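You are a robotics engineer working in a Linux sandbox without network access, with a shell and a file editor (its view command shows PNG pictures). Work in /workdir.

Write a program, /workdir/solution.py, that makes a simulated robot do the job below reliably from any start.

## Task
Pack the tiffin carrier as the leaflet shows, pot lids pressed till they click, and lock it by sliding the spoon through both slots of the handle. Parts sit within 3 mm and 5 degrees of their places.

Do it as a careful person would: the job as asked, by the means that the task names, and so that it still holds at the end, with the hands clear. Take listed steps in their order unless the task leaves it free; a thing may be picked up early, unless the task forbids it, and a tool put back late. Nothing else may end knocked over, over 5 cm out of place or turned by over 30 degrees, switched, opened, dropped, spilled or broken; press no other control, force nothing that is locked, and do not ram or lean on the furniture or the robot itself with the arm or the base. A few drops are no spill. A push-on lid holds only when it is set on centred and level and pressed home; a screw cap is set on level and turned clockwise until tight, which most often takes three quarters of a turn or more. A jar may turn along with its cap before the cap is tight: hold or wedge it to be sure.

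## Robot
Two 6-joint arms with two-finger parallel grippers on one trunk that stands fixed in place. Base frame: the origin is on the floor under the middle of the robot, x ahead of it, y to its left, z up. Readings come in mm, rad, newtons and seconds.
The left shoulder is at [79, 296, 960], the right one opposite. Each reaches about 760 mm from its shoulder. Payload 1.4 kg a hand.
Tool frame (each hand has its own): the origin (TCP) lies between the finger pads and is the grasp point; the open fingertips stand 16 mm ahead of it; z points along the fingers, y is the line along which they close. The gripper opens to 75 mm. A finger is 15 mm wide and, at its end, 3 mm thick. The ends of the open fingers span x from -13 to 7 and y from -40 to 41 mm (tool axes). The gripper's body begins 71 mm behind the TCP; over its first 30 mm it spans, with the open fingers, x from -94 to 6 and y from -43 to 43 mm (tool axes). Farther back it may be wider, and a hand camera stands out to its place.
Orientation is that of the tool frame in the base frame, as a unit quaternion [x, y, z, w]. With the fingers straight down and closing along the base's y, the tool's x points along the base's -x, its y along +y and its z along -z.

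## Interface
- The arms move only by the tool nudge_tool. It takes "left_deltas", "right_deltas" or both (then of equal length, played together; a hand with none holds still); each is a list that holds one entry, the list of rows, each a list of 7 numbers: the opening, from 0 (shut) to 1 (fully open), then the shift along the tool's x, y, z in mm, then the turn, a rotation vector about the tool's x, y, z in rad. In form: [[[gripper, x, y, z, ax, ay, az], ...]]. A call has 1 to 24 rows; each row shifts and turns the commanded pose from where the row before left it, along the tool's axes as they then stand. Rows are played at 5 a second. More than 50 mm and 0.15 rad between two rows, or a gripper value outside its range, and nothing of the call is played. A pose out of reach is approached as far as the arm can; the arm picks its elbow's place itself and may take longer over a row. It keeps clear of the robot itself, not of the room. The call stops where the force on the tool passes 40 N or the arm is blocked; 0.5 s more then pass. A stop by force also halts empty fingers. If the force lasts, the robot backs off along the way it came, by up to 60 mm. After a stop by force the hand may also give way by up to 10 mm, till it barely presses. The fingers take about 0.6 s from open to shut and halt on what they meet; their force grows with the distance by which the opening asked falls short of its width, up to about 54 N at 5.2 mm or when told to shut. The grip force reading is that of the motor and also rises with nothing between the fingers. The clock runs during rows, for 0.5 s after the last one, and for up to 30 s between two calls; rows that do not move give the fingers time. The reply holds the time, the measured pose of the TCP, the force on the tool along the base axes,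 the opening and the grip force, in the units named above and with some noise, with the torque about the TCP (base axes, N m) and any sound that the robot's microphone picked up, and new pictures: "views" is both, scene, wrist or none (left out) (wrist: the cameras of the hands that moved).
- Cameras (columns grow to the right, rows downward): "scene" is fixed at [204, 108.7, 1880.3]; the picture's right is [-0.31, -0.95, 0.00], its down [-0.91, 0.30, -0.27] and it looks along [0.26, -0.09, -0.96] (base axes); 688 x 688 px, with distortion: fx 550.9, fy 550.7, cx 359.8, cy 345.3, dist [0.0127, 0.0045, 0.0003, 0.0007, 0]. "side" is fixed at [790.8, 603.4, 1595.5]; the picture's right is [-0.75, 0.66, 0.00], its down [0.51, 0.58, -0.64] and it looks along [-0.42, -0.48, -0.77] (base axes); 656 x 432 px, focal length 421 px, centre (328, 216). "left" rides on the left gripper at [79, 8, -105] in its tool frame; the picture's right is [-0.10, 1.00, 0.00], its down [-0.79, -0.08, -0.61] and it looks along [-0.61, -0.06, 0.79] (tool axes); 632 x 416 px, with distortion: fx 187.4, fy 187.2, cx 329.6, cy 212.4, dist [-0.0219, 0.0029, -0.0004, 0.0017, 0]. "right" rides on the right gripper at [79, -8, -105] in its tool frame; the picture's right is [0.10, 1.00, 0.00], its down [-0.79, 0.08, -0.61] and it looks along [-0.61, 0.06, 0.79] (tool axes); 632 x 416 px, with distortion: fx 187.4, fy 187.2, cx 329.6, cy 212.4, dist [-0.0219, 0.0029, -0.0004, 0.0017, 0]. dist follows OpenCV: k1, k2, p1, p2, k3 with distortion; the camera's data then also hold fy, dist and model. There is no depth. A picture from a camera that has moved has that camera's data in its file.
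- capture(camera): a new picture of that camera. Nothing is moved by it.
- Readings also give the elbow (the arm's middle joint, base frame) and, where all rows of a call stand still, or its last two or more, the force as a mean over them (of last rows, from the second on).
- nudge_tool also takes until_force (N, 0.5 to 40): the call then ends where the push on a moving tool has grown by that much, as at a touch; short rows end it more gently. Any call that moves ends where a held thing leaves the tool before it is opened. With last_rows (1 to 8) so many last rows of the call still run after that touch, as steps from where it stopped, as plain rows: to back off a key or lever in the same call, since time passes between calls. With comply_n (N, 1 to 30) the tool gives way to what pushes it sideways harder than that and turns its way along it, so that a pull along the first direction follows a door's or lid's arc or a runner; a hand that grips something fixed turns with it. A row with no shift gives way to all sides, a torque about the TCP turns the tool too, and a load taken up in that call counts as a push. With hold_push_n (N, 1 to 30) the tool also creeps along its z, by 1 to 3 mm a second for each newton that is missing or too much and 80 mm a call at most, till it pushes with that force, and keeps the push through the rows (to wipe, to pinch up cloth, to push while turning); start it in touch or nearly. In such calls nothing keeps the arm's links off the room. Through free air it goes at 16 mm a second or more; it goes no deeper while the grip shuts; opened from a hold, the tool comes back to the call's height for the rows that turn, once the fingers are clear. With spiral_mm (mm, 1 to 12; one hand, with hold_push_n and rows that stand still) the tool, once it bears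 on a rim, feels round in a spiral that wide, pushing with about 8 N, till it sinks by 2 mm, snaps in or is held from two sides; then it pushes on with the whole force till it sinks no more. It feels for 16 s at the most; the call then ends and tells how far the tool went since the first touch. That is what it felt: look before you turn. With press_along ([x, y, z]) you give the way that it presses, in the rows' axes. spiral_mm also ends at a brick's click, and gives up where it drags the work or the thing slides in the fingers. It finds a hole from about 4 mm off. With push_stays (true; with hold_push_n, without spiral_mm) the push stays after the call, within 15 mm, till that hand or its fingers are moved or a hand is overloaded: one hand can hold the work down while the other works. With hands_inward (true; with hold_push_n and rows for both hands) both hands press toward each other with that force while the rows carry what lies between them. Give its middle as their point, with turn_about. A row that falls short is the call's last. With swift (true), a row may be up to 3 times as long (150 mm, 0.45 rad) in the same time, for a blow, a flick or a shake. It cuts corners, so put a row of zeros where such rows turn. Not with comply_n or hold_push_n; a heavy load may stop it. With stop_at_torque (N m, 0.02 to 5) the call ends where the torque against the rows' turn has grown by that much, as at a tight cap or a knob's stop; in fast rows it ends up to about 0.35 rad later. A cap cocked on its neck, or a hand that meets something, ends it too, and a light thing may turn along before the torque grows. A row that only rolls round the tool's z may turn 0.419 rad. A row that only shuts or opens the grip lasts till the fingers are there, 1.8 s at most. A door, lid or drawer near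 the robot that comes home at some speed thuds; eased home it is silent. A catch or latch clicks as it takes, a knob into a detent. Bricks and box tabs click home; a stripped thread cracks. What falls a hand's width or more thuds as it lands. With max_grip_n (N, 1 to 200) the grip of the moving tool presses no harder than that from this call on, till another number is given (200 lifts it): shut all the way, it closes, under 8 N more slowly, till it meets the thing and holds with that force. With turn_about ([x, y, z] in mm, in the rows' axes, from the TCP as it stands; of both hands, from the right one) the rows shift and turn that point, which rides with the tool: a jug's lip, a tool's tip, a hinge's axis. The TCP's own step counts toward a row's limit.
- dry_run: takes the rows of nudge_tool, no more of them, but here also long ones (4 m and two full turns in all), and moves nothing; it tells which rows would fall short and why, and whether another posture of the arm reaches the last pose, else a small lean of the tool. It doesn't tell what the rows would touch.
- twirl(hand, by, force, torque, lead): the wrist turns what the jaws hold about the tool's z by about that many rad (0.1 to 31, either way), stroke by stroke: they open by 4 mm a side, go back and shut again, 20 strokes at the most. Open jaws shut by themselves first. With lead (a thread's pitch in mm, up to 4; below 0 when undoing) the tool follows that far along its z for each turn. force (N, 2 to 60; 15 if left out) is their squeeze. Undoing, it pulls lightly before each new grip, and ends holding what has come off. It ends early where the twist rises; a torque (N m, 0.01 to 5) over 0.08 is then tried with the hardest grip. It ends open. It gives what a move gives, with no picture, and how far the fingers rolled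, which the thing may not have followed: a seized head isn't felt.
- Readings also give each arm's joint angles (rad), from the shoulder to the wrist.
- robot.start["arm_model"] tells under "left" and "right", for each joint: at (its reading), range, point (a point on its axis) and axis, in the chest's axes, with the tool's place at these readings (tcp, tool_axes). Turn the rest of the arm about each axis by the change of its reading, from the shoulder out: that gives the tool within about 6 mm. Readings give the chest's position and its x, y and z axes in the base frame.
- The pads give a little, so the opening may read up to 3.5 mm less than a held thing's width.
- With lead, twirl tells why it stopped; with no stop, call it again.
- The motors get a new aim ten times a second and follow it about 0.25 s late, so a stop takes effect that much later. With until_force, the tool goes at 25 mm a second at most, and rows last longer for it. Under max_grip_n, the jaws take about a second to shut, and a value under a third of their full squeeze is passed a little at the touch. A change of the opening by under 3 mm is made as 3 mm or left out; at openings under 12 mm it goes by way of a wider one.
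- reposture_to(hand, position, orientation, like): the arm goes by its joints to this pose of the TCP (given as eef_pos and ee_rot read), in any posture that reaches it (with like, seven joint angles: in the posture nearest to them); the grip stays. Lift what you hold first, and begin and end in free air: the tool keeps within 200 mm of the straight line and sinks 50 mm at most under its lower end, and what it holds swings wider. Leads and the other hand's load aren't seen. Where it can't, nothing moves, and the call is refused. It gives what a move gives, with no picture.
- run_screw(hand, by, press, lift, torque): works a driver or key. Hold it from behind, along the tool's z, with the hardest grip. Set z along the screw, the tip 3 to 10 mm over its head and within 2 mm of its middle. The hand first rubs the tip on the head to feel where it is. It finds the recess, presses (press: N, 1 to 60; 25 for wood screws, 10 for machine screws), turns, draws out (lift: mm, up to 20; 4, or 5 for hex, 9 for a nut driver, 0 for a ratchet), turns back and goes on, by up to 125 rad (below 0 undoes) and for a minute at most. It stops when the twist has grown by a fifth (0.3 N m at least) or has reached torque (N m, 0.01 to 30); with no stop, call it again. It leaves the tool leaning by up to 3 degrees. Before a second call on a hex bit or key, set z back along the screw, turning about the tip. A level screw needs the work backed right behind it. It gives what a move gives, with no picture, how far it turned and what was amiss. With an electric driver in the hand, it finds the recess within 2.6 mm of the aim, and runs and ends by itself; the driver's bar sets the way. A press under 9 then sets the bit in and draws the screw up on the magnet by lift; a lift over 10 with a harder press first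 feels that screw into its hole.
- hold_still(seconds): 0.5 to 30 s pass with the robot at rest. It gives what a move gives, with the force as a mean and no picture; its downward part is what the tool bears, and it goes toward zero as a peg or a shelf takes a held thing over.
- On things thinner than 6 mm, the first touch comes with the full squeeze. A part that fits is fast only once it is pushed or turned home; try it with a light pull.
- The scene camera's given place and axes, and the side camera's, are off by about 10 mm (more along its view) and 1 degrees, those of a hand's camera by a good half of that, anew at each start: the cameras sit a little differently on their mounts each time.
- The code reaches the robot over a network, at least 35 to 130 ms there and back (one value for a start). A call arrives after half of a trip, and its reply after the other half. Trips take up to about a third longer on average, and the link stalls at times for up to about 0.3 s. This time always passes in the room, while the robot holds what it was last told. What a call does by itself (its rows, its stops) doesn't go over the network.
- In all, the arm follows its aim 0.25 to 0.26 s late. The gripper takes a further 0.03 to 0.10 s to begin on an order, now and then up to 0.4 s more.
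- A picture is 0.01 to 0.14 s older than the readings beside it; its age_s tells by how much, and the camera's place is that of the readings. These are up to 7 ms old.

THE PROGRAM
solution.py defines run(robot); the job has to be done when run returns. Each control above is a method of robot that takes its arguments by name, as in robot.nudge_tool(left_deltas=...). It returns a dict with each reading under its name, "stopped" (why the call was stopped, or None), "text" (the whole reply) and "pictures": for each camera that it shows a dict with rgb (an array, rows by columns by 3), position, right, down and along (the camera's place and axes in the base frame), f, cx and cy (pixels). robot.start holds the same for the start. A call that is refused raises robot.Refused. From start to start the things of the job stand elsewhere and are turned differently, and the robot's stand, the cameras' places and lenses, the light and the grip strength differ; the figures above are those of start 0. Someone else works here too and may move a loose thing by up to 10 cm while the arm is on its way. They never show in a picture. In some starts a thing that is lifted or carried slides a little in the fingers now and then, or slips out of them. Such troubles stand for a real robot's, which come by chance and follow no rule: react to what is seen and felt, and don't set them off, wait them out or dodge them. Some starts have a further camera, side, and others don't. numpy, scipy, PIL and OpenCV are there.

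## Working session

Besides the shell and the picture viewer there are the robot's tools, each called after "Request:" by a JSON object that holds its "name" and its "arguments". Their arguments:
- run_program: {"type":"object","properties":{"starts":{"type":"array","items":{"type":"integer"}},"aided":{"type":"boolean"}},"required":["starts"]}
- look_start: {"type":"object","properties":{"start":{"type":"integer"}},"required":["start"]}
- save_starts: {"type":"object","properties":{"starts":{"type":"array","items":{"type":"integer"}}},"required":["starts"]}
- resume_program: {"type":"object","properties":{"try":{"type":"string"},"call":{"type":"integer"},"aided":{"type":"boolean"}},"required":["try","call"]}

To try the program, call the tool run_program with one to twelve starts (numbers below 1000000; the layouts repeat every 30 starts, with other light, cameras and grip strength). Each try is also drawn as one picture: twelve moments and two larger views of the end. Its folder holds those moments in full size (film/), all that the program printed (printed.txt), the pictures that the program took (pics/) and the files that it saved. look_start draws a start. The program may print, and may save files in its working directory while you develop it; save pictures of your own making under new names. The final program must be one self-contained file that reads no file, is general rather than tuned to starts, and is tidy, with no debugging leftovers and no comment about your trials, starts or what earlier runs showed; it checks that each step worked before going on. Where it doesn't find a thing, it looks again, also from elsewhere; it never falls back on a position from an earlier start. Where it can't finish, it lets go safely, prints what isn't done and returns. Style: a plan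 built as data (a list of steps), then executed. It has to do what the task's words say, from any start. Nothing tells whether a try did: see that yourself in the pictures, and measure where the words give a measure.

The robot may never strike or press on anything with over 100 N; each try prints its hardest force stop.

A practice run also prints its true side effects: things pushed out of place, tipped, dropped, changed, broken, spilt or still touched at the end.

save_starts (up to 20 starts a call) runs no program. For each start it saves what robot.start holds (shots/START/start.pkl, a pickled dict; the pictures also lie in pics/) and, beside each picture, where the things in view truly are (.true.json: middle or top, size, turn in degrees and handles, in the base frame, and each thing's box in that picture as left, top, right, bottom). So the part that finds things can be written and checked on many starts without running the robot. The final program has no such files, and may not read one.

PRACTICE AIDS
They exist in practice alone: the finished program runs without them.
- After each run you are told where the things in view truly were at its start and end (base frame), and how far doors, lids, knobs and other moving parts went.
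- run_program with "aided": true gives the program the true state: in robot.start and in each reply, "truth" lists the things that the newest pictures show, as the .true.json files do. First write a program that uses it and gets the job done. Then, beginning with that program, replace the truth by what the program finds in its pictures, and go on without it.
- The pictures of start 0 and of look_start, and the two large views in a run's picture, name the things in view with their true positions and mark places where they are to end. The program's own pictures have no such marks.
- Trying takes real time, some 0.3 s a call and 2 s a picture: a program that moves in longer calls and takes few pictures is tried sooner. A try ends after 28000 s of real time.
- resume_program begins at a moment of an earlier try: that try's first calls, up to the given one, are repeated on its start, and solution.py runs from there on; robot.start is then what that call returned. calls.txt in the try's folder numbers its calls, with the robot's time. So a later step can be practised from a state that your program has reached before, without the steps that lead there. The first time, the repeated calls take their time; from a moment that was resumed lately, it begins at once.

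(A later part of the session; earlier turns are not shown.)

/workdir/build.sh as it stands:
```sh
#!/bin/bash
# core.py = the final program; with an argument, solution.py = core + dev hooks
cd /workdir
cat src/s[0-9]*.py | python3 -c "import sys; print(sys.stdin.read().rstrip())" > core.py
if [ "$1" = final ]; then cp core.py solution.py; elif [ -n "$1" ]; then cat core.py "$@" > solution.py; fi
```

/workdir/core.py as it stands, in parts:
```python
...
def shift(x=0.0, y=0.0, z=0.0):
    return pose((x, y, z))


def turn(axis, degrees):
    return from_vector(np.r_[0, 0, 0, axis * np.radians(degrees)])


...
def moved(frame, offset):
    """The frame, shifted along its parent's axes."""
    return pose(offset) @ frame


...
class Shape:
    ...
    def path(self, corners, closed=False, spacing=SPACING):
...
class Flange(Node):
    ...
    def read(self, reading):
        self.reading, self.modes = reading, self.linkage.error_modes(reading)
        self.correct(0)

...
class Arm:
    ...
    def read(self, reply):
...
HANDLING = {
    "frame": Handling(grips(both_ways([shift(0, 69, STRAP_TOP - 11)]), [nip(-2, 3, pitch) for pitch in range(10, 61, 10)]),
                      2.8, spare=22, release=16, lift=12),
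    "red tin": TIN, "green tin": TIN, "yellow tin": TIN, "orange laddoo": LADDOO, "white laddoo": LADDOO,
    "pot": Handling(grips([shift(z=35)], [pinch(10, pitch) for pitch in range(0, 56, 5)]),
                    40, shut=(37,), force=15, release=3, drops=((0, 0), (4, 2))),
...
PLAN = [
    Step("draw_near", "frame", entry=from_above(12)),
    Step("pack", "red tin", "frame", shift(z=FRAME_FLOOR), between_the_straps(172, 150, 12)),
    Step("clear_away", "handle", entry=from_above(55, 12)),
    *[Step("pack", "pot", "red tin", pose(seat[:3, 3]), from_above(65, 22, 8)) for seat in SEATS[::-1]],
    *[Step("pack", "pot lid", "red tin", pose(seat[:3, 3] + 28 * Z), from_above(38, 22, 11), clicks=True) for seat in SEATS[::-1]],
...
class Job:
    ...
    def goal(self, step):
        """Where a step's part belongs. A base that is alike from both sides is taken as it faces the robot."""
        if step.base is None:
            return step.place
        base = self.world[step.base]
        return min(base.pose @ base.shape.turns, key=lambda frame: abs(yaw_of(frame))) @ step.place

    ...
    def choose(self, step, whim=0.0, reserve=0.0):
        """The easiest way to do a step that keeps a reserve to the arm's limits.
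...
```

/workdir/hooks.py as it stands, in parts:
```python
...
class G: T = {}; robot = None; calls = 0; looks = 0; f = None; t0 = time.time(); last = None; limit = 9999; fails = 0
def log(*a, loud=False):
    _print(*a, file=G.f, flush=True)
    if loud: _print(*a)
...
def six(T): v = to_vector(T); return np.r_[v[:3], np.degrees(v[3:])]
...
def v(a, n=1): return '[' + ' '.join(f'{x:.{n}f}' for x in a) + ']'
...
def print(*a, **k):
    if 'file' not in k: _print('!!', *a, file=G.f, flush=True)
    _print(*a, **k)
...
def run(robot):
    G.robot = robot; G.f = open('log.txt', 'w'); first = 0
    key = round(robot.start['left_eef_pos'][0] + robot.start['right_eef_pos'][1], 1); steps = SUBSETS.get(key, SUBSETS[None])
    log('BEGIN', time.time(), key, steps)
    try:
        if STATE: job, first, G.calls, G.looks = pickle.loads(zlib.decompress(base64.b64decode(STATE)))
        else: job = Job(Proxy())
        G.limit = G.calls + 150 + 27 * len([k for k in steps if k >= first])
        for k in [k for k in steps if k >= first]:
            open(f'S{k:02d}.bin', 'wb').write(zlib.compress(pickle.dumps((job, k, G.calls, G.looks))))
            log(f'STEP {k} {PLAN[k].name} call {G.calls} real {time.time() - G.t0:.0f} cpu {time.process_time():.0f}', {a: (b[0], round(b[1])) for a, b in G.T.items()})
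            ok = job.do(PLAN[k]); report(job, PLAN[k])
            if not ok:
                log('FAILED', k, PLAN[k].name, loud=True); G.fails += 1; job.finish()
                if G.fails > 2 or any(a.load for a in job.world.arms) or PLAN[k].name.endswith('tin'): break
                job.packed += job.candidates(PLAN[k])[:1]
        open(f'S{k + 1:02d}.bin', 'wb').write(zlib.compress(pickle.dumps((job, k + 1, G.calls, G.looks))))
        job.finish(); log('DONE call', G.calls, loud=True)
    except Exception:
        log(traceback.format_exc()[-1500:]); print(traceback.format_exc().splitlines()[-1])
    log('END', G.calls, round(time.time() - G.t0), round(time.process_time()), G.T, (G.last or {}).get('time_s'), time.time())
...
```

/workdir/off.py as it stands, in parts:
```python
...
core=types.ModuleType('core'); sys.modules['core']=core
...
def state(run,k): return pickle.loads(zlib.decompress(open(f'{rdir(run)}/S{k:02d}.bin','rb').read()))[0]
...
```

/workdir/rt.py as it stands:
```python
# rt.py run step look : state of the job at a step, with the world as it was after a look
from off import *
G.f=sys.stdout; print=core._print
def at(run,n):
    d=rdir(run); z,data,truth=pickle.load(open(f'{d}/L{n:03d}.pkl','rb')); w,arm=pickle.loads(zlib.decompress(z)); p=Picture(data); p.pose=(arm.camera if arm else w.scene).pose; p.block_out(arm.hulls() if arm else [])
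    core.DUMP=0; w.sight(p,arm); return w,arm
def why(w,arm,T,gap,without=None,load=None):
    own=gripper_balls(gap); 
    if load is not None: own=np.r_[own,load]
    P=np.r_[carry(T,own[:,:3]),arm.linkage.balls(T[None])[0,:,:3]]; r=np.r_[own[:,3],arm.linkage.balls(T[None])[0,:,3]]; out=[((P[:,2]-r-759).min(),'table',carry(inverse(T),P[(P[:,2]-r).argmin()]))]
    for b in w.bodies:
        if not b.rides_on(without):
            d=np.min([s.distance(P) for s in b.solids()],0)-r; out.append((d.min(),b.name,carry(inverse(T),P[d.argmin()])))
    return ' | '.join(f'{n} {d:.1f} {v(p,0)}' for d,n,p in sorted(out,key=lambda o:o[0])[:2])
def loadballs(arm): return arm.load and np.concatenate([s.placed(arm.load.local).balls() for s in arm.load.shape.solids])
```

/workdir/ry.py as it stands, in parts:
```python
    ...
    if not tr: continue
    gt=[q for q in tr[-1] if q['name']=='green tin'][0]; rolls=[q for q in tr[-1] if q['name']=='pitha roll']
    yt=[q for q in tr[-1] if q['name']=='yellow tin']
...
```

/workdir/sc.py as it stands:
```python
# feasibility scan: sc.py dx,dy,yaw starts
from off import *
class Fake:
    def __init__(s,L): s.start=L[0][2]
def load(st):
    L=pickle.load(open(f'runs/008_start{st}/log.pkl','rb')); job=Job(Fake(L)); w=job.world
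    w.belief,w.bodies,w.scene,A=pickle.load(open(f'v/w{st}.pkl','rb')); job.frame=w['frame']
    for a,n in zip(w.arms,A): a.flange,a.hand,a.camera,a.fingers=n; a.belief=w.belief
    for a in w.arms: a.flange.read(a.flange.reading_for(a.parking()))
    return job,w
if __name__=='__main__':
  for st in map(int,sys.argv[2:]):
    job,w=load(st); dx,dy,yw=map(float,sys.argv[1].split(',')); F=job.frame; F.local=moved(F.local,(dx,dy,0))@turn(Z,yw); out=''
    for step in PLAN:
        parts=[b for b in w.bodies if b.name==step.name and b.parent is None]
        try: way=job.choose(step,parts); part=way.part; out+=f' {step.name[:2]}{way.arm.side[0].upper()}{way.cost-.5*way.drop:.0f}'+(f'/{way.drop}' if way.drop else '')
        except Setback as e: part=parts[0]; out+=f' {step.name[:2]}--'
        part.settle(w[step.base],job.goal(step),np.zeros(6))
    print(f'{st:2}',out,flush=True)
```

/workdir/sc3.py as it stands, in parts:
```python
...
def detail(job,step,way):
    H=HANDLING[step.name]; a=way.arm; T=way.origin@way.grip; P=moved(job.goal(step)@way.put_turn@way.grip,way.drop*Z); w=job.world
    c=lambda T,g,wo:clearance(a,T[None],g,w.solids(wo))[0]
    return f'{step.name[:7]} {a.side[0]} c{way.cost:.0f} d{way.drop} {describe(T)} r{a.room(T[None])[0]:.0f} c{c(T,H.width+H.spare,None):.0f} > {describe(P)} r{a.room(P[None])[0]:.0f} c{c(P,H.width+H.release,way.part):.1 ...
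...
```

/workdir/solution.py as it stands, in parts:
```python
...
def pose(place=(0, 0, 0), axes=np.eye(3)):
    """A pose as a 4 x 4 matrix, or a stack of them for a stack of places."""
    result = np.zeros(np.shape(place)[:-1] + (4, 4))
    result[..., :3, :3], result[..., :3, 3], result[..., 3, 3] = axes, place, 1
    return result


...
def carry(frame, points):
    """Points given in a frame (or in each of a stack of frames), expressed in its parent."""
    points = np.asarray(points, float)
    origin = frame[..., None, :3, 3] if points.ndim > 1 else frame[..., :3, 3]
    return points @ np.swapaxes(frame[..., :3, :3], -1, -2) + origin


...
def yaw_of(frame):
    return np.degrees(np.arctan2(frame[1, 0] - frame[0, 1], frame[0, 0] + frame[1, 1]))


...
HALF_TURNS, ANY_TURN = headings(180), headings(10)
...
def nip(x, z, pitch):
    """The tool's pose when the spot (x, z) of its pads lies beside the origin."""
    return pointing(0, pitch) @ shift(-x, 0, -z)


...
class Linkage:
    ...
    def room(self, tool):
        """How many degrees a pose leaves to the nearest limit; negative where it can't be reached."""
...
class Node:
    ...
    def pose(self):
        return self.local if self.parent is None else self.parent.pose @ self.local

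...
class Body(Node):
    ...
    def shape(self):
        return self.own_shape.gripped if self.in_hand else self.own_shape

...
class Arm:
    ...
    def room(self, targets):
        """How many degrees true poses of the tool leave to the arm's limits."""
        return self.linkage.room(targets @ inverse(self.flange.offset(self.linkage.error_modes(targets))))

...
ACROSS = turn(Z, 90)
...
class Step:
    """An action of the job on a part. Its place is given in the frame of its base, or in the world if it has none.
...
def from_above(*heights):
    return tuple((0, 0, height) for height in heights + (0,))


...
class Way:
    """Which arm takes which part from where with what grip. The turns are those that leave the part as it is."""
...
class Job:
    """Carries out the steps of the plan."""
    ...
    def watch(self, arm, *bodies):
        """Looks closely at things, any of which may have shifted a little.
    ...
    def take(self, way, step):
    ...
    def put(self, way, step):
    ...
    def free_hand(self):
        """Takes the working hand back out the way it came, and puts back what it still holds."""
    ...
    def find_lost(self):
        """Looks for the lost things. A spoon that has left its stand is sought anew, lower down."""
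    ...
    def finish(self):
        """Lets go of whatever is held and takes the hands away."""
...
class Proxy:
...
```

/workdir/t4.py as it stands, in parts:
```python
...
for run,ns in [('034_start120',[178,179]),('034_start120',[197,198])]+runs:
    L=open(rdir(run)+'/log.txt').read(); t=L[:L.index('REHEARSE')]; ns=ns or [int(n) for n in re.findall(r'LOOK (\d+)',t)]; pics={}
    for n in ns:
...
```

```bash
cd /workdir && export OMP_NUM_THREADS=1 && cat > t1.py <<'E'
from sc3 import *
for run in '030_start63','034_start123','030_start93','029_start63','028_start33':
    job=state(run,17); w=job.world; way=job.choose(PLAN[17]); print(run,v(six(job.frame.pose)), detail(job,PLAN[17],way))
    P=moved(job.goal(PLAN[17])@way.put_turn@way.grip,way.drop*Z); print('   ',why(w,way.arm,P,25,way.part))
E
python3 t1.py; grep -h "TRUE" runs/0{28_start33,29_start63,29_start68,30_start63,30_start103}/log.txt | grep -i roll | tail -20 | cut -c1-200
```

```text
030_start63 [544.5 31.6 759.1 -0.1 -0.0 -15.0] roll r c37 d8 h-89 p45 r0 r22 c6 > h75 p45 r-11 r11 c-1.4
  TRUE roll [-34.6 3.3 37.0] yaw 0 tilt 0 basetilt 1 est [-1.2 0.2 -0.0 -0.0 -0.0 0.6] goal [-34.0 0.0 3.4]
  TRUE roll [1.7 1.4 37.0] yaw -2 tilt 0 basetilt 1 est [0.8 0.0 0.0 0.0 -0.0 0.1] goal [0.0 0.0 3.4]
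  TRUE roll [34.7 0.8 37.0] yaw -3 tilt 0 basetilt 1 est [1.0 0.4 -0.0 -0.0 0.0 -0.4] goal [34.0 0.0 3.4]
  TRUE roll [32.0 -1.4 37.0] yaw 0 tilt 1 basetilt 1 est [-2.1 0.4 0.0 0.0 0.0 -0.3] goal [34.0 0.0 3.4]
  TRUE roll [-0.4 -3.1 37.0] yaw 1 tilt 1 basetilt 1 est [-1.8 0.5 0.0 0.0 0.0 0.1] goal [0.0 0.0 3.4]
  TRUE roll [-31.4 -1.6 36.0] yaw 1 tilt 1 basetilt 1 est [2.8 0.3 -0.0 -0.0 -0.0 -0.6] goal [-34.0 0.0 3.4]
  TRUE roll [34.4 -0.1 36.0] yaw 1 tilt 1 basetilt 1 est [-0.9 -0.1 0.0 -0.0 -0.0 0.1] goal [34.0 0.0 3.4]
  TRUE roll [0.0 0.0 36.0] yaw 1 tilt 1 basetilt 1 est [-1.2 1.1 0.0 -0.0 0.0 -0.1] goal [0.0 0.0 3.4]
  TRUE roll [-31.7 1.6 36.0] yaw 0 tilt 1 basetilt 1 est [6.6 0.4 0.0 -0.0 -0.0 -179.2] goal [-34.0 0.0 3.4]
  TRUE roll [34.9 1.7 37.0] yaw 0 tilt 1 basetilt 1 est [0.7 0.8 0.0 -0.0 -0.0 -0.5] goal [34.0 0.0 3.4]
  TRUE roll [-1.5 1.6 36.0] yaw 1 tilt 1 basetilt 1 est [-0.5 0.6 0.0 -0.0 -0.0 0.1] goal [0.0 0.0 3.4]
  TRUE roll [-34.2 -0.4 36.0] yaw 1 tilt 1 basetilt 1 est [-0.2 -0.3 -0.0 -0.0 -0.0 -0.1] goal [-34.0 0.0 3.4]
  TRUE roll [34.5 0.5 38.0] yaw 7 tilt 34 basetilt 1 est [-0.8 0.6 -0.0 0.0 -0.0 -0.1] goal [34.0 0.0 3.4]
  TRUE roll [-0.5 -1.3 36.0] yaw 1 tilt 1 basetilt 1 est [0.6 0.1 0.0 -0.0 -0.0 -0.4] goal [0.0 0.0 3.4]
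  TRUE roll [-36.4 -1.3 36.0] yaw 1 tilt 1 basetilt 1 est [-0.6 -0.8 -0.0 -0.0 0.0 0.6] goal [-34.0 0.0 3.4]Traceback (most recent call last):
  File "/workdir/t1.py", line 4, in <module>
    P=moved(job.goal(PLAN[17])@way.put_turn@way.grip,way.drop*Z); print('   ',why(w,way.arm,P,25,way.part))
                                                                              ^^^
NameError: name 'why' is not defined. Did you mean: 'way'?
```

```bash
cd /workdir && export OMP_NUM_THREADS=1 && sed -i '1a from rt import why' t1.py && python3 t1.py; cat > t2.py <<'E'
from off import *
import re
G.f=sys.stdout; print=core._print
for d in sorted(glob.glob('runs/0[23]*')):
    if not os.path.exists(d+'/S18.bin'): continue
    L=open(d+'/log.txt').read()
    for k in 17,18,19:
        if f'STEP {k}' not in L: continue
        t=L[L.index(f'STEP {k}'):L.index(f'STEP {k+1}') if f'STEP {k+1}' in L else None]
        way=re.findall(r'WAY.*',t)
        if len(way)!=1: continue
        m=re.findall(r'(p-?\d+ r-?\d+)',way[0])
        if abs(int(m[0].split('r')[1]))<4: continue
        seq=[]
        for n in re.findall(r'LOOK (\d+)',t):
            f=f'{d}/L{int(n):03d}.pkl'
            if not os.path.exists(f): continue
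            tr=pickle.load(open(f,'rb'))[2]
            R=[q for q in tr or [] if q['name']=='pitha roll']
            if R:
                q=max(R,key=lambda q:(round(q['centre'][2]/6),q['centre'][0]*(1 if k==17 else -1))); seq.append(f"{q['centre'][2]:.0f}:{q.get('tilt',0):.0f}")
        print(d[5:],k,m,' '.join(seq))
E
python3 t2.py 2>&1 | tail -70
```

```text
030_start63 [544.5 31.6 759.1 -0.1 -0.0 -15.0] roll r c37 d8 h-89 p45 r0 r22 c6 > h75 p45 r-11 r11 c-1.4
    frame -1.4 [5 43 -85] | yellow tin -0.2 [1 -21 -35]
034_start123 [528.6 -1.6 759.1 -0.1 -0.0 -16.2] roll r c17 d12 h-90 p45 r-0 r23 c6 > h73 p45 r-11 r13 c4.1
    yellow tin 4.1 [1 -21 -35] | frame 4.8 [5 43 -85]
030_start93 [571.8 20.5 759.6 -0.1 -0.2 -14.6] roll r c27 d8 h-90 p45 r0 r21 c6 > h76 p45 r-11 r13 c-0.3
    frame -0.3 [-3 35 -75] | yellow tin -0.3 [1 -21 -35]
029_start63 [545.5 30.5 758.9 -0.1 -0.2 -11.4] roll r c69 d8 h-89 p50 r0 r20 c-7 > h79 p49 r-11 r13 c-1.9
    frame -1.9 [5 43 -85] | yellow tin -1.9 [-0 -22 -42]
028_start33 [536.8 13.5 758.7 -0.2 0.2 -13.1] roll r c28 d12 h-90 p45 r-0 r22 c6 > h76 p45 r-10 r11 c0.3
    frame 0.3 [-3 7 -75] | yellow tin 2.3 [1 -21 -35]
024_start0 18 ['p40 r-10', 'p41 r-10'] 878:1 878:1 878:1 944:9 944:9 906:10 906:10 878:1 878:1
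024_start13 18 ['p40 r-10', 'p39 r-10'] 878:1 878:1 943:4 905:4 905:4 878:1 878:1
024_start2 18 ['p20 r-10', 'p21 r-10'] 878:1 942:2 906:2 906:2 878:1
024_start22 18 ['p40 r-10', 'p40 r-11'] 878:1 945:5 945:5 905:5 905:5 878:1 878:1
024_start9 17 ['p40 r-10', 'p39 r-9'] 878:1 878:1 878:1 878:1 943:1 943:1 905:1 905:1 878:1 878:1
024_start9 18 ['p40 r-10', 'p39 r-9'] 878:1 878:1 941:4 902:4 902:4 878:1 878:1
026_start43 18 ['p30 r-10', 'p28 r-10'] 769:0 769:0 769:0 944:2 904:2 904:2 880:2 880:2
026_start43 19 ['p40 r-10', 'p38 r-10'] 880:2 946:3 946:3 906:3 906:3 880:2 880:2
026_start52 18 ['p40 r-10', 'p40 r-11'] 878:1 878:1 945:5 945:5 905:5 905:5 878:1 878:1
026_start52 19 ['p40 r-10', 'p40 r-11'] 878:1 878:1 947:2 947:2 906:2 906:2 878:1 878:1
028_start32 17 ['p30 r10', 'p31 r9'] 769:0 822:9 822:9 944:8 906:9 906:9 878:1
028_start32 19 ['p20 r-10', 'p21 r-11'] 878:1 878:1 878:1 946:3 946:3 906:3 878:1
028_start33 18 ['p40 r-10', 'p40 r-10'] 879:0 879:0 879:0 944:6 944:6 909:6 909:6 879:0 879:0
028_start34 17 ['p20 r10', 'p20 r9'] 769:0 823:2 943:1 905:1 905:1 878:1 878:1
028_start34 19 ['p20 r-10', 'p20 r-10'] 878:1 878:1 878:1 943:3 943:3 905:2 905:2 878:1 878:1
028_start46 17 ['p30 r10', 'p30 r10'] 769:0 769:0 823:7 943:6 904:6 904:6 878:1
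028_start46 19 ['p30 r-10', 'p30 r-11'] 878:1 878:1 878:1 878:1 946:5 946:5 907:5 878:1
029_start55 17 ['p40 r-10', 'p41 r-11'] 769:0 769:0 822:5 948:6 907:5 878:1
029_start55 18 ['p30 r-10', 'p31 r-10'] 878:1 878:1 946:5 905:4 905:4 878:1
029_start55 19 ['p40 r10', 'p41 r10'] 878:1 878:1 944:4 906:4 878:1
029_start63 17 ['p40 r-20', 'p39 r-21'] 769:0 822:1 948:0 908:0 908:0 879:1
029_start63 18 ['p40 r-10', 'p40 r-10'] 879:1 879:1 944:5 909:5 909:5 879:1 879:1
029_start63 19 ['p30 r-10', 'p30 r-10'] 879:1 879:1 947:8 905:7 878:1 878:1
029_start65 17 ['p30 r-10', 'p30 r-11'] 769:0 821:2 947:3 947:3 905:2 878:1
029_start65 19 ['p40 r10', 'p40 r10'] 878:1 878:1 944:3 906:3 906:3 878:1
029_start68 17 ['p20 r-20', 'p19 r-20'] 769:0 769:0 817:0 817:0 943:1 943:1 907:1 878:1
029_start68 18 ['p20 r-20', 'p19 r-20'] 878:1 878:1 878:1 878:1 945:2 945:2 907:1 907:1 878:1
029_start68 19 ['p-0 r10', 'p1 r10'] 878:1 878:1 944:4 944:4 905:3 878:1 878:1
029_start73 17 ['p40 r-10', 'p41 r-10'] 769:0 822:2 945:3 907:2 878:1 878:1
029_start73 18 ['p30 r-10', 'p31 r-10'] 878:1 878:1 946:2 905:2 905:2 878:1
029_start73 19 ['p40 r10', 'p41 r10'] 878:1 878:1 945:5 904:5 878:1
029_start78 17 ['p20 r-10', 'p19 r-10'] 769:0 823:3 946:4 907:4 878:1
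029_start78 19 ['p20 r10', 'p19 r10'] 878:1 878:1 945:1 907:2 878:1
029_start82 17 ['p40 r-10', 'p40 r-10'] 769:0 823:0 944:0 905:1 905:1 877:0
029_start82 18 ['p30 r-10', 'p30 r-10'] 877:0 877:0 943:4 943:4 904:4 904:4 877:0 877:0
029_start82 19 ['p40 r10', 'p40 r10'] 877:0 877:0 942:4 903:4 903:4 877:0 877:0
029_start89 17 ['p40 r-10', 'p39 r-11'] 769:0 822:8 947:9 947:9 907:9 878:1
029_start89 18 ['p40 r-10', 'p40 r-10'] 878:1 878:1 944:9 944:9 907:9 907:9 878:1 878:1
030_start103 17 ['p35 r-10', 'p35 r-11'] 769:0 822:6 944:7 906:7 880:34 880:34
030_start103 19 ['p35 r10', 'p35 r9'] 880:35 880:35 944:4 905:4 880:35
030_start63 17 ['p40 r-20', 'p40 r-21'] 769:0 822:0 945:1 906:1 879:1
030_start63 18 ['p40 r-10', 'p40 r-11'] 879:1 879:1 945:6 906:6 906:6 878:1 878:1
030_start90 17 ['p40 r-10', 'p40 r-11'] 769:0 822:4 1044:6 943:6 906:6 880:2 880:2
030_start90 19 ['p40 r10', 'p41 r9'] 880:2 880:2 945:3 906:4 880:2 880:2
030_start95 17 ['p30 r-10', 'p29 r-10'] 769:0 822:2 945:2 945:2 906:2 906:2 878:1
030_start95 19 ['p30 r10', 'p29 r10'] 878:1 878:1 944:4 906:5 906:5 878:1
030_start98 19 ['p35 r10', 'p35 r9'] 878:1 878:1 942:1 905:2 905:2 878:1
034_start120 17 ['p40 r-10', 'p40 r-11'] 769:0 822:9 948:10 906:10 878:1
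034_start121 17 ['p40 r-5', 'p40 r-6'] 769:0 823:0 944:2 944:2 908:1 879:1 879:1
034_start122 17 ['p30 r-5', 'p31 r-5'] 769:0 822:0 942:1 906:1 878:1
034_start133 17 ['p40 r-5', 'p39 r-5'] 769:0 769:0 819:1 944:0 905:1 878:1
034_start145 17 ['p40 r-10', 'p40 r-9'] 769:0 822:0 944:0 906:1 878:1
```

```bash
cd /workdir && export OMP_NUM_THREADS=1 && cat > t3.py <<'E'
from sc3 import *
from rt import why
H0=HANDLING['roll']
for run in sys.argv[1:]:
    run,k=run.split(':'); k=int(k)
    job=state(run,k); w=job.world; print(run,v(six(job.frame.pose)))
    for a in 0,5,10:
        out=''
        for d in 8,12,16,21,26,32:
            HANDLING['roll']=replace(H0,drops=((d,0),),slant=0,tilts=tuple(shift(z=10.3)@turn(Y,s*a)@shift(z=-10.3) for s in (-1,1)))
            try: way=job.choose(PLAN[k]); t=detail(job,PLAN[k],way); out+=f' | d{d} c{way.cost:.0f} '+t.split('> ')[1].split(' ',1)[1]
            except Setback: out+=' | --'
        print('  ',a,out)
E
python3 t3.py 034_start120:17 034_start121:17 034_start123:17 034_start133:17 034_start145:17 029_start89:17 030_start63:17 030_start93:17 028_start33:17 034_start123:18
```

```text
034_start120 [489.5 47.3 759.1 -0.3 -0.1 -15.3]
   0  | d8 c80 p45 r-1 r20 c-16.2 | d12 c41 p45 r-1 r12 c-2.3 | d16 c22 p45 r-1 r11 c-0.4 | d21 c22 p45 r-1 r11 c-0.4 | d26 c22 p45 r-1 r10 c-0.4 | d32 c14 p45 r-1 r9 c2.1
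   5  | d8 c23 p40 r-6 r12 c-0.5 | d12 c17 p45 r-6 r18 c-0.1 | d16 c17 p40 r-6 r11 c0.9 | d21 c14 p40 r-6 r10 c2.1 | d26 c13 p45 r-6 r16 c1.6 | d32 c12 p45 r-6 r15 c2.0
   10  | d8 c8 p40 r-11 r17 c4.3 | d12 c7 p40 r-11 r16 c7.0 | d16 c8 p40 r-11 r15 c8.1 | d21 c9 p40 r-11 r15 c8.5 | d26 c9 p40 r-11 r14 c10.3 | d32 c10 p40 r-11 r13 c10.5
034_start121 [541.6 -73.6 759.0 -0.2 -0.1 158.3]
   0  | d8 c38 p40 r-1 r16 c-2.3 | d12 c14 p40 r-1 r16 c0.5 | d16 c10 p40 r-1 r15 c2.3 | d21 c7 p40 r-1 r14 c4.9 | d26 c7 p40 r-1 r13 c7.1 | d32 c6 p40 r-1 r14 c8.3
   5  | d8 c8 p35 r-6 r16 c3.7 | d12 c7 p40 r-6 r23 c3.7 | d16 c6 p40 r-6 r22 c5.4 | d21 c6 p40 r-6 r21 c7.5 | d26 c6 p40 r-6 r20 c9.3 | d32 c7 p40 r-6 r19 c9.6
   10  | d8 c6 p35 r-11 r25 c4.3 | d12 c5 p35 r-11 r24 c7.1 | d16 c6 p35 r-11 r23 c8.6 | d21 c7 p35 r-11 r23 c10.1 | d26 c7 p35 r-11 r22 c11.6 | d32 c8 p35 r-11 r20 c11.9
034_start123 [528.6 -1.6 759.1 -0.1 -0.0 -16.2]
   0  | d8 c108 p50 r-1 r15 c-15.4 | d12 c108 p50 r-1 r14 c-15.1 | d16 c108 p50 r-1 r14 c-15.2 | d21 c108 p50 r-1 r13 c-15.2 | d26 c108 p50 r-1 r12 c-13.2 | d32 c109 p50 r-1 r11 c-13.2
   5  | d8 c82 p45 r-6 r14 c-17.7 | d12 c82 p45 r-6 r14 c-17.7 | d16 c83 p45 r-6 r13 c-17.7 | d21 c83 p45 r-6 r12 c-17.5 | d26 c84 p45 r-6 r11 c-17.4 | d32 c49 p50 r-6 r11 c-0.4
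   10  | d8 c12 p45 r-11 r14 c2.1 | d12 c11 p45 r-11 r13 c4.1 | d16 c11 p45 r-11 r13 c4.8 | d21 c12 p45 r-11 r12 c4.7 | d26 c12 p45 r-11 r11 c5.2 | d32 c13 p45 r-11 r10 c5.8
034_start133 [543.1 -63.1 759.2 0.2 0.0 157.9]
   0  | d8 c78 p39 r0 r13 c-3.9 | d12 c25 p39 r0 r13 c-0.9 | d16 c14 p44 r0 r18 c0.6 | d21 c10 p44 r0 r17 c2.1 | d26 c10 p44 r0 r16 c2.3 | d32 c8 p44 r0 r15 c4.9
   5  | d8 c11 p39 r-5 r19 c1.4 | d12 c7 p39 r-5 r19 c3.9 | d16 c7 p39 r-5 r18 c5.6 | d21 c7 p39 r-5 r17 c7.8 | d26 c7 p39 r-5 r16 c9.4 | d32 c7 p39 r-5 r17 c7.0
   10  | d8 c6 p34 r-10 r22 c4.3 | d12 c6 p34 r-10 r21 c7.3 | d16 c6 p34 r-10 r21 c8.8 | d21 c7 p34 r-10 r21 c7.3 | d26 c7 p34 r-10 r20 c7.5 | d32 c8 p34 r-10 r19 c8.9
034_start145 [565.7 -55.6 758.5 0.2 -0.1 165.1]
   0  | d8 c81 p45 r1 r17 c-17.6 | d12 c41 p45 r1 r12 c-2.1 | d16 c18 p45 r1 r11 c0.8 | d21 c18 p45 r1 r10 c1.1 | d26 c17 p45 r1 r10 c1.4 | d32 c13 p45 r1 r8 c4.4
   5  | d8 c14 p40 r-4 r14 c1.5 | d12 c11 p40 r-4 r13 c4.0 | d16 c10 p40 r-4 r12 c5.8 | d21 c10 p40 r-4 r11 c8.0 | d26 c10 p40 r-4 r11 c8.7 | d32 c10 p40 r-4 r11 c6.8
   10  | d8 c7 p40 r-9 r22 c4.2 | d12 c6 p40 r-9 r21 c7.2 | d16 c6 p40 r-9 r20 c8.7 | d21 c7 p40 r-9 r20 c9.7 | d26 c8 p40 r-9 r19 c10.7 | d32 c9 p40 r-9 r18 c11.2
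029_start89 [539.4 -8.9 758.2 -0.1 0.1 164.4]
   0  | d8 c82 p44 r-1 r14 c-17.9 | d12 c82 p44 r-1 r14 c-17.9 | d16 c82 p44 r-1 r13 c-17.9 | d21 c82 p44 r-1 r12 c-17.9 | d26 c82 p44 r-1 r11 c-15.0 | d32 c82 p44 r-1 r10 c-9.0
   5  | d8 c25 p44 r-6 r15 c-1.1 | d12 c14 p44 r-6 r15 c1.0 | d16 c14 p44 r-6 r14 c1.3 | d21 c12 p44 r-6 r13 c2.2 | d26 c12 p44 r-6 r12 c2.2 | d32 c12 p44 r-6 r11 c3.2
   10  | d8 c9 p39 r-11 r15 c4.2 | d12 c8 p39 r-11 r15 c6.9 | d16 c9 p39 r-11 r14 c8.4 | d21 c9 p39 r-11 r15 c4.8 | d26 c9 p39 r-11 r14 c6.1 | d32 c10 p39 r-11 r13 c6.6
030_start63 [544.5 31.6 759.1 -0.1 -0.0 -15.0]
   0  | -- | -- | -- | -- | -- | --
   5  | d8 c109 p50 r-6 r17 c-15.0 | d12 c110 p50 r-6 r16 c-15.0 | d16 c110 p50 r-6 r16 c-15.0 | d21 c110 p50 r-6 r15 c-15.0 | d26 c111 p50 r-6 r14 c-14.1 | d32 c82 p50 r-6 r7 c-2.7
   10  | d8 c32 p45 r-11 r11 c-1.4 | d12 c32 p45 r-11 r11 c-1.4 | d16 c33 p45 r-11 r10 c-1.4 | d21 c34 p45 r-11 r10 c-1.4 | d26 c27 p45 r-11 r9 c-0.5 | d32 c25 p45 r-11 r8 c0.0
030_start93 [571.8 20.5 759.6 -0.1 -0.2 -14.6]
   0  | -- | -- | -- | -- | -- | --
   5  | d8 c107 p50 r-6 r18 c-15.2 | d12 c108 p50 r-6 r17 c-15.2 | d16 c108 p50 r-6 r16 c-15.2 | d21 c108 p50 r-6 r16 c-15.2 | d26 c109 p50 r-6 r15 c-14.3 | d32 c65 p50 r-6 r7 c-1.8
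   10  | d8 c21 p45 r-11 r13 c-0.3 | d12 c22 p45 r-11 r12 c-0.3 | d16 c23 p45 r-11 r11 c-0.3 | d21 c24 p45 r-11 r11 c-0.3 | d26 c24 p45 r-11 r10 c-0.3 | d32 c25 p45 r-11 r9 c-0.2
028_start33 [536.8 13.5 758.7 -0.2 0.2 -13.1]
   0  | -- | -- | -- | -- | -- | --
   5  | d8 c109 p50 r-5 r17 c-14.6 | d12 c109 p50 r-5 r16 c-14.6 | d16 c110 p50 r-5 r16 c-14.6 | d21 c110 p50 r-5 r15 c-14.7 | d26 c110 p50 r-5 r14 c-12.8 | d32 c111 p50 r-5 r13 c-12.8
   10  | d8 c23 p45 r-10 r11 c-0.1 | d12 c21 p45 r-10 r11 c0.3 | d16 c22 p45 r-10 r10 c0.3 | d21 c22 p45 r-10 r10 c0.4 | d26 c23 p45 r-10 r9 c0.4 | d32 c23 p45 r-10 r8 c0.6
034_start123 [528.3 0.2 759.1 -0.0 0.1 -16.1]
   0  | d8 c10 p45 r-1 r12 c5.5 | d12 c10 p45 r-1 r12 c5.5 | d16 c10 p45 r-1 r11 c5.5 | d21 c10 p45 r-1 r10 c5.5 | d26 c10 p45 r-1 r9 c5.5 | d32 c10 p45 r-1 r8 c6.4
   5  | d8 c7 p45 r-6 r19 c5.0 | d12 c7 p45 r-6 r18 c5.4 | d16 c7 p45 r-6 r17 c5.5 | d21 c8 p45 r-6 r17 c5.6 | d26 c8 p45 r-6 r16 c5.6 | d32 c8 p45 r-6 r15 c6.5
   10  | d8 c7 p40 r-11 r19 c4.3 | d12 c7 p40 r-11 r19 c5.4 | d16 c7 p40 r-11 r18 c5.4 | d21 c8 p40 r-11 r17 c5.6 | d26 c9 p40 r-11 r16 c6.2 | d32 c9 p40 r-11 r15 c8.3
```

```bash
cd /workdir && export OMP_NUM_THREADS=1 && cat extra.py; cat > t4.py <<'E'
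from off import *
import collections
G.f=sys.stdout; print=core._print
for d in sorted(glob.glob('runs/0[23]*')):
    C=collections.Counter()
    fs=sorted(glob.glob(d+'/L*.pkl'))
    if not os.path.exists(d+'/S18.bin') and '035' not in d: continue
    for f in fs[-45::3] if '035' not in d else fs:
        try: tr=pickle.load(open(f,'rb'))[2]
        except Exception: continue
        for q in tr or []:
            if q['name']=='pitha roll' and q.get('tilt',0)>3 and (q['centre'][2]<775 or 870<q['centre'][2]<885): C[(round(q['centre'][2]),round(q['tilt']))]+=1
    if C: print(d[5:],dict(C))
E
timeout 500 python3 t4.py
```

```text
def run(robot):
    G.robot = robot; G.f = open('log.txt', 'w'); rng = np.random.default_rng(int(abs(robot.start['left_eef_pos'][0]) * 10))
    job = Job(Proxy()); job.find_lost(); w = job.world; arm = w.arms[1]; H = HANDLING['roll']
    rolls = sorted([b for b in w.bodies if b.name == 'roll'], key=lambda b: b.pose[0, 3])
    for part, (pitch, rl) in zip(rolls, [(45, -10), (35, 0), (40, -5)]):
        g = shift(0, 0, 10.3) @ ACROSS @ turn(X, rl) @ nip(2.5, 13, pitch)
        way = min(part.shape.turns, key=lambda t: -arm.room((part.pose @ t @ g)[None])[0])
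        part.settle(None, part.pose @ way, doubt(2, .3, .3, 2))
        job.travel(arm, drawn_back(part.pose @ g, 55)); arm.open_to(32); job.watch(arm, part)
        arm.creep(drawn_back(part.pose @ g, 55), 2.5); job.watch(arm, part)
        arm.creep(part.pose @ g, 1.2, leg=30, give=8); txt = f'R{pitch}/{rl}:'; home = part.pose.copy(); n = 0
        for k in range(13):
            ok = False
            for _ in range(4):
                r = arm.grip(H.shut, H.force); n += 1; txt += f" {arm.gap}/{arm.squeeze:.1f}{'' if r else 'S'}"
                if r and arm.holds(H.width): ok = True; break
            txt += ';'
            if not ok: txt += ' BROKEN'; break
            arm.opening = 32.0
            target = home @ shift((-1) ** k * rng.uniform(0.3, 1.3), 0, rng.uniform(-.7, .7)) @ turn(Z, rng.uniform(-2, 2)) @ g
            c = arm.aim(target); arm.play([arm.command, arm.command, arm.command, moved(c, (-1) ** k * 1.5 * home[:3, 0])], max_grip_n=200)
        log(txt); log('R', pitch, rl, 'grips', n, 'S', txt.count('S'), 'BROKEN' * ('BROKEN' in txt), loud=True)
        arm.open_to(32); arm.creep(drawn_back(arm.pose, 55), 6)
    log('STEP 21 handle call', G.calls); job.do(PLAN[21]); step = PLAN[22]
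    job.way = way = job.choose(step)
    for a in w.arms:
        if a is not way.arm: job.park(a)
    job.take(way, step); way.arm.creep(moved(way.arm.pose, np.array([30.0, -50, 0])), 6); way.arm.open_to(46)
    log('STEP 22 spoon call', G.calls); log('spoon ok', job.do(step), loud=True); job.finish()
026_start33 {(879, 127): 14, (879, 128): 1, (878, 179): 4}
030_start103 {(880, 34): 2, (880, 35): 10}
030_start93 {(769, 4): 15}
```

```bash
cd /workdir && cat hooks.py mk.py
```

```text
# ================= DEV HOOKS =================
import pickle, time, base64, zlib, traceback, os
np.set_printoptions(precision=1, suppress=True, linewidth=200)
_print = print
class G: T = {}; robot = None; calls = 0; looks = 0; f = None; t0 = time.time(); last = None; limit = 9999; fails = 0
def log(*a, loud=False):
    _print(*a, file=G.f, flush=True)
    if loud: _print(*a)
class Proxy:
    start = property(lambda s: G.robot.start)
    def __getattr__(s, name):
        if name.startswith('__'): raise AttributeError(name)
        def call(**k):
            if G.calls > G.limit: raise Abort('too many calls')
            t = time.time(); r = getattr(G.robot, name)(**k); u = G.T.setdefault(name[:3], [0, 0]); G.dt = time.time() - t; u[0] += 1; u[1] += round(time.time() - t, 1); G.calls += 1; G.last = r
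            if name == 'capture': G.data = r['pictures'][k['camera']]
            return r
        return call
import sys, types
_m = sys.modules.get('core') if __name__ == 'core' else types.ModuleType('core')
for _k, _v in list(globals().items()):
    if isinstance(_v, type) and _v.__module__ == __name__: _v.__module__ = 'core'; setattr(_m, _k, _v)
sys.modules['core'] = _m
Body.__getstate__ = lambda b: {**b.__dict__, 'own_shape': b.own_shape if b.name == 'fingers' else None}
def _set(b, d):
    b.__dict__.update(d); b.own_shape = {n: s for n, s, _ in THINGS}.get(b.name, d.get('own_shape', d.get('shape')))
def _sets(s, d): s.__dict__.update({'scale': np.ones(3), 'gripped': s, **d})
Shape.__setstate__ = _sets
Body.__setstate__ = _set
def six(T): v = to_vector(T); return np.r_[v[:3], np.degrees(v[3:])]
def wrap(cls, name, after=None, before=None):
    f = getattr(cls, name)
    def g(*a, **k):
        if before: before(*a, **k)
        try: r = f(*a, **k)
        except Setback as e:
            if after and name in ('play',): after('STOP ' + str(e), *a, **k)
            raise
        if after: after(r, *a, **k)
        return r
    setattr(cls, name, g)
BASEKEYS = ('stopped', 'text', 'time_s', 'pictures', 'chest')
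TN = {'pot': 'chutney pot', 'roll': 'pitha roll', 'divider': 'cross divider', 'white laddoo': 'white coconut laddoo', 'handle': 'carrier handle', 'spoon': 'locking spoon'}
def true_of(b, truth=None):
    c = [t for t in truth or G.last.get('truth', ()) if t['name'] == TN.get(b.name, b.name)]
    if not c: return ''
    t = min(c, key=lambda t: np.linalg.norm(t['centre'] - b.pose[:3, 3])); return 'T[%d %d %d y%d t%d]' % (*t['centre'], t['yaw'], t['tilt'])
def v(a, n=1): return '[' + ' '.join(f'{x:.{n}f}' for x in a) + ']'
def a_play(r, arm, commands, **k):
    c = commands[-1]; rd = arm.flange.reading; L = G.last
    extra = {a: b for a, b in L.items() if not a.startswith(BASEKEYS + ('left_', 'right_', 'truth')) and 'allow' not in a}
    log(f'   c{G.calls} {arm.side[0]}{len(commands)} t{L["time_s"]:.1f} r{G.dt:.1f}', v(arm.pose[:3, 3]), 'lag', v(c[:3, 3] - rd[:3, 3]), '%.1f' % apart(c, rd)[1], 'F', v(arm.force, 0), f'g{arm.gap}/{L[arm.side + "_finger_force"]:.0f}', true_of(arm.load) if arm.load else '', r or '', extra or '', k or '')
    if r: log(L['text'][:1500])
wrap(Arm, 'play', a_play)
def a_creep(r, arm, target, *a, **k): m = arm.miss(target); log('   creep ->', v(m[:3]), v(np.degrees(m[3:])), '' if r else 'SHORT')
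wrap(Arm, 'creep', a_creep)
def b_sight(w, picture, arm=None):
    G.before = {b: b.local.copy() for b in w.bodies}; G.hb = arm.pose if arm else None; G.looks += 1
    if DUMP:
        rob = w.robot; pickle.dump((zlib.compress(pickle.dumps((w, arm))), G.data, G.last.get('truth')), open(f'L{G.looks:03d}.pkl', 'wb'))
def a_sight(r, w, picture, arm=None):
    txt = ''
    for b in w.bodies:
        d = six(inverse(G.before[b]) @ b.local)
        if b in G.focus or (b.seen > 100 and b.support < .25): txt += f' | {b.name} {b.seen:.0f} s{b.support:.2f} c{-1 if b.colour is None else b.colour:.1f} d{v(d)}'
    log(f'  LOOK {G.looks} c{G.calls}', arm.side[0] + ' hand%s fg%.2f' % (v(six(inverse(G.hb) @ arm.pose)), arm.fingers.support) if arm else 'scene', txt)
    if DUMP: pickle.dump((picture.pose, [(b.name, b.pose, b.seen, b.support) for b in w.bodies], arm and (arm.pose, arm.gap, arm.sign)), open(f'P{G.looks:03d}.pkl', 'wb'))
G.focus = ()
wrap(World, 'sight', a_sight, b_sight)
wrap(Job, 'watch', None, lambda job, arm, *b, **k: setattr(G, 'focus', b))
wrap(World, 'locate', None, lambda w, s, p: log(' locate', [b.name for b in s] if len(s) < 9 else 'all', len(p)))
def describe(T):
    z = T[:3, 2]; y = T[:3, 1]; h = np.degrees(np.arctan2(-y[0], y[1])); zz = inverse(turn(Z, h))[:3, :3] @ z
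    return 'h%.0f p%.0f r%.0f' % (h, np.degrees(np.arcsin(zz[0])), np.degrees(np.arcsin(y[2])))
G.quiet = False
def a_choose(way, job, step, *a, **k):
    if G.quiet: return
    log(f' WAY {step.name} {way.arm.side} cost {way.cost:.1f} drop {way.drop} from', way.part.pose[:3, 3], 'pick', describe(way.origin @ way.grip), 'put', describe(job.goal(step) @ way.put_turn @ way.grip), 'grip', way.grip[:3, 3])
wrap(Job, 'choose', a_choose)
def a_reh(r, job, place, limit): log(' REHEARSE', v(six(place)), '%.1f' % r, 'cpu %.0f' % time.process_time())
_reh = Job.rehearse
def rehearse(job, step, place, limit=np.inf):
    G.quiet = True; r = _reh(job, step, place, limit); G.quiet = False; a_reh(r, job, place, limit); return r
Job.rehearse = rehearse
wrap(Job, 'misfit', lambda r, job, part, step: log('  MISFIT', part.name, v(r), v(six(inverse(job.goal(step)) @ part.pose))))
def print(*a, **k):
    if 'file' not in k: _print('!!', *a, file=G.f, flush=True)
    _print(*a, **k)
def tpose(t): return pose(t['centre']) @ turn(Z, t['yaw'])
def report(job, step):
    F = job.frame.pose; txt = ''
    log('  FRAME', v(six(F)), *[f'| {b.name} {v(six(inverse(F) @ b.pose))} {true_of(b)}' for b in job.packed][-2:])
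    truth = (G.last or {}).get('truth') or ()
    if step.action != 'pack' or not job.packed or not truth: return
    b = job.packed[-1]; ref = [t for t in truth if t['name'] == ('red tin' if step.name.startswith('pot') or step.name == 'green tin' else 'green tin')]
    mine = [t for t in truth if t['name'] == TN.get(b.name, b.name)]
    if mine and ref:
        t = min(mine, key=lambda t: np.linalg.norm(t['centre'] - b.pose[:3, 3])); R = pose(ref[0]['centre']) @ turn(Z, (ref[0]['yaw'] + 180) % 180 - 90)
        log('  TRUE', b.name, v(carry(inverse(R), t['centre'])), 'yaw %.0f tilt %.0f' % ((t['yaw'] - yaw_of(R)) % 180 - 90, t['tilt']), 'basetilt', ref[0]['tilt'], 'est', v(six(inverse(job.goal(step)) @ b.pose)), 'goal', v(step.place[:3, 3]))
class Abort(Exception): pass
Job.ATTEMPTS = 4
def run(robot):
    G.robot = robot; G.f = open('log.txt', 'w'); first = 0
    key = round(robot.start['left_eef_pos'][0] + robot.start['right_eef_pos'][1], 1); steps = SUBSETS.get(key, SUBSETS[None])
    log('BEGIN', time.time(), key, steps)
    try:
        if STATE: job, first, G.calls, G.looks = pickle.loads(zlib.decompress(base64.b64decode(STATE)))
        else: job = Job(Proxy())
        G.limit = G.calls + 150 + 27 * len([k for k in steps if k >= first])
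        for k in [k for k in steps if k >= first]:
            open(f'S{k:02d}.bin', 'wb').write(zlib.compress(pickle.dumps((job, k, G.calls, G.looks))))
            log(f'STEP {k} {PLAN[k].name} call {G.calls} real {time.time() - G.t0:.0f} cpu {time.process_time():.0f}', {a: (b[0], round(b[1])) for a, b in G.T.items()})
            ok = job.do(PLAN[k]); report(job, PLAN[k])
            if not ok:
                log('FAILED', k, PLAN[k].name, loud=True); G.fails += 1; job.finish()
                if G.fails > 2 or any(a.load for a in job.world.arms) or PLAN[k].name.endswith('tin'): break
                job.packed += job.candidates(PLAN[k])[:1]
        open(f'S{k + 1:02d}.bin', 'wb').write(zlib.compress(pickle.dumps((job, k + 1, G.calls, G.looks))))
        job.finish(); log('DONE call', G.calls, loud=True)
    except Exception:
        log(traceback.format_exc()[-1500:]); print(traceback.format_exc().splitlines()[-1])
    log('END', G.calls, round(time.time() - G.t0), round(time.process_time()), G.T, (G.last or {}).get('time_s'), time.time())
_loc = World.locate
def _locked(w, s, p):
    import fcntl
    try: f = open('/tmp/loc%d' % (os.getpid() % 3), 'w'); fcntl.flock(f, fcntl.LOCK_EX)
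    except OSError: f = None
    try: return _loc(w, s, p)
    finally: f and f.close()
World.locate = _locked
# mk.py SPEC [run step]: builds the dev solution.py. SPEC like "0-22" or "0-22;5:0,1,9,15-22" (per start subsets); with run and step it holds the state saved before that step
import sys,base64,subprocess,re,os,pickle
subprocess.run(['./build.sh']); state=''; S={}
for part in sys.argv[1].split(';'):
    who,_,ks=part.rpartition(':'); ks=[k for r in ks.split(',') for k in range(int(r.split('-')[0]),int(r.split('-')[-1])+1)]
    for n in who.split(',') if who else [None]:
        if n is not None: s=pickle.load(open(f'shots/{n}/start.pkl','rb')); n=round(float(s['left_eef_pos'][0]+s['right_eef_pos'][1]),1)
        S[n]=ks
if len(sys.argv)>3:
    import glob; d=glob.glob(f'runs/{sys.argv[2]}*')[0]; k=int(sys.argv[3]); state=base64.b64encode(open(f'{d}/S{k:02d}.bin','rb').read()).decode()
    print(d,[l for l in open(d+'/log.txt') if l.startswith((f'STEP {k} ','DONE'))])
extra=open('extra.py').read() if os.environ.get('X') else ''
open('solution.py','w').write(open('core.py').read()+open('hooks.py').read()+extra+f'\nSUBSETS={S}\nDUMP={os.environ.get("DUMP",1)}\nSTATE="{state}"\n')
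```

```bash
cd /workdir && export OMP_NUM_THREADS=1 && cp extra.py extra035.py && cat > extra.py <<'E'

def run(robot):
    G.robot = robot; G.f = open('log.txt', 'w'); rng = np.random.default_rng(int(abs(robot.start['left_eef_pos'][0]) * 10))
    job = Job(Proxy()); job.find_lost(); w = job.world; arm = w.arms[1]; H = HANDLING['roll']
    rolls = sorted([b for b in w.bodies if b.name == 'roll'], key=lambda b: b.pose[0, 3]); homes = [square(b) for b in rolls]
    def tr(part):
        t = min([t for t in G.last['truth'] if t['name'] == 'pitha roll'], key=lambda t: np.linalg.norm(t['centre'] - part.pose[:3, 3])); return np.r_[t['centre'], t['yaw'], t['tilt']].astype(float)
    rel = job.release
    def release(way, base):
        job.watch(way.arm, way.part); G.pre = tr(way.part); G.est = carry(way.part.pose, np.array([0, 0, 10.3])); G.sl = way.arm.pose[2, 1] * np.sign(way.arm.pose[0, 1]); rel(way, base)
    job.release = release
    cases = [(a * s, d) for a, d in ((10, 8), (10, 12), (5, 12), (15, 10), (10, 16), (20, 10)) for s in (1, -1)]
    for k, (a, d) in enumerate(cases):
        part, home = rolls[k % 3], homes[k % 3]
        g = shift(0, 0, 10.3) @ ACROSS @ nip(2.5, 13, 45 if k % 2 else 40)
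        t0 = min(part.shape.turns, key=lambda t: -arm.room((part.pose @ t @ g)[None])[0])
        t1 = min(part.shape.turns, key=lambda t: -arm.room((home @ t @ g)[None])[0])
        step = Step('pack', 'roll', None, home, from_above(28))
        job.way = way = Way(0, arm, part, part.pose @ t0, g, shift(z=10.3) @ turn(Y, a) @ shift(z=-10.3) @ t1, d)
        try:
            job.lost = []; job.take(way, step); job.put(way, step); post = tr(part); e = carry(part.pose, np.array([0, 0, 10.3])) - G.est
            log('D', a, d, 'sl %.2f' % G.sl, 't%d>%d' % (G.pre[4], post[4]), v(post[:2] - G.pre[:2], 0), 'e%.1f' % e[0], 'y%.0f' % ((post[3] - G.pre[3] + 90) % 180 - 90), loud=True)
        except Setback as e:
            log('D', a, d, e, loud=True)
            try: job.free_hand()
            except Setback: pass
    job.way = None; job.finish()
def square(b): return min(b.pose @ HALF_TURNS, key=lambda f: abs(yaw_of(f)))
E
X=1 DUMP=0 python3 mk.py 0-22 && python3 -c "import ast;ast.parse(open('solution.py').read())"
```

```text
(no output)
```

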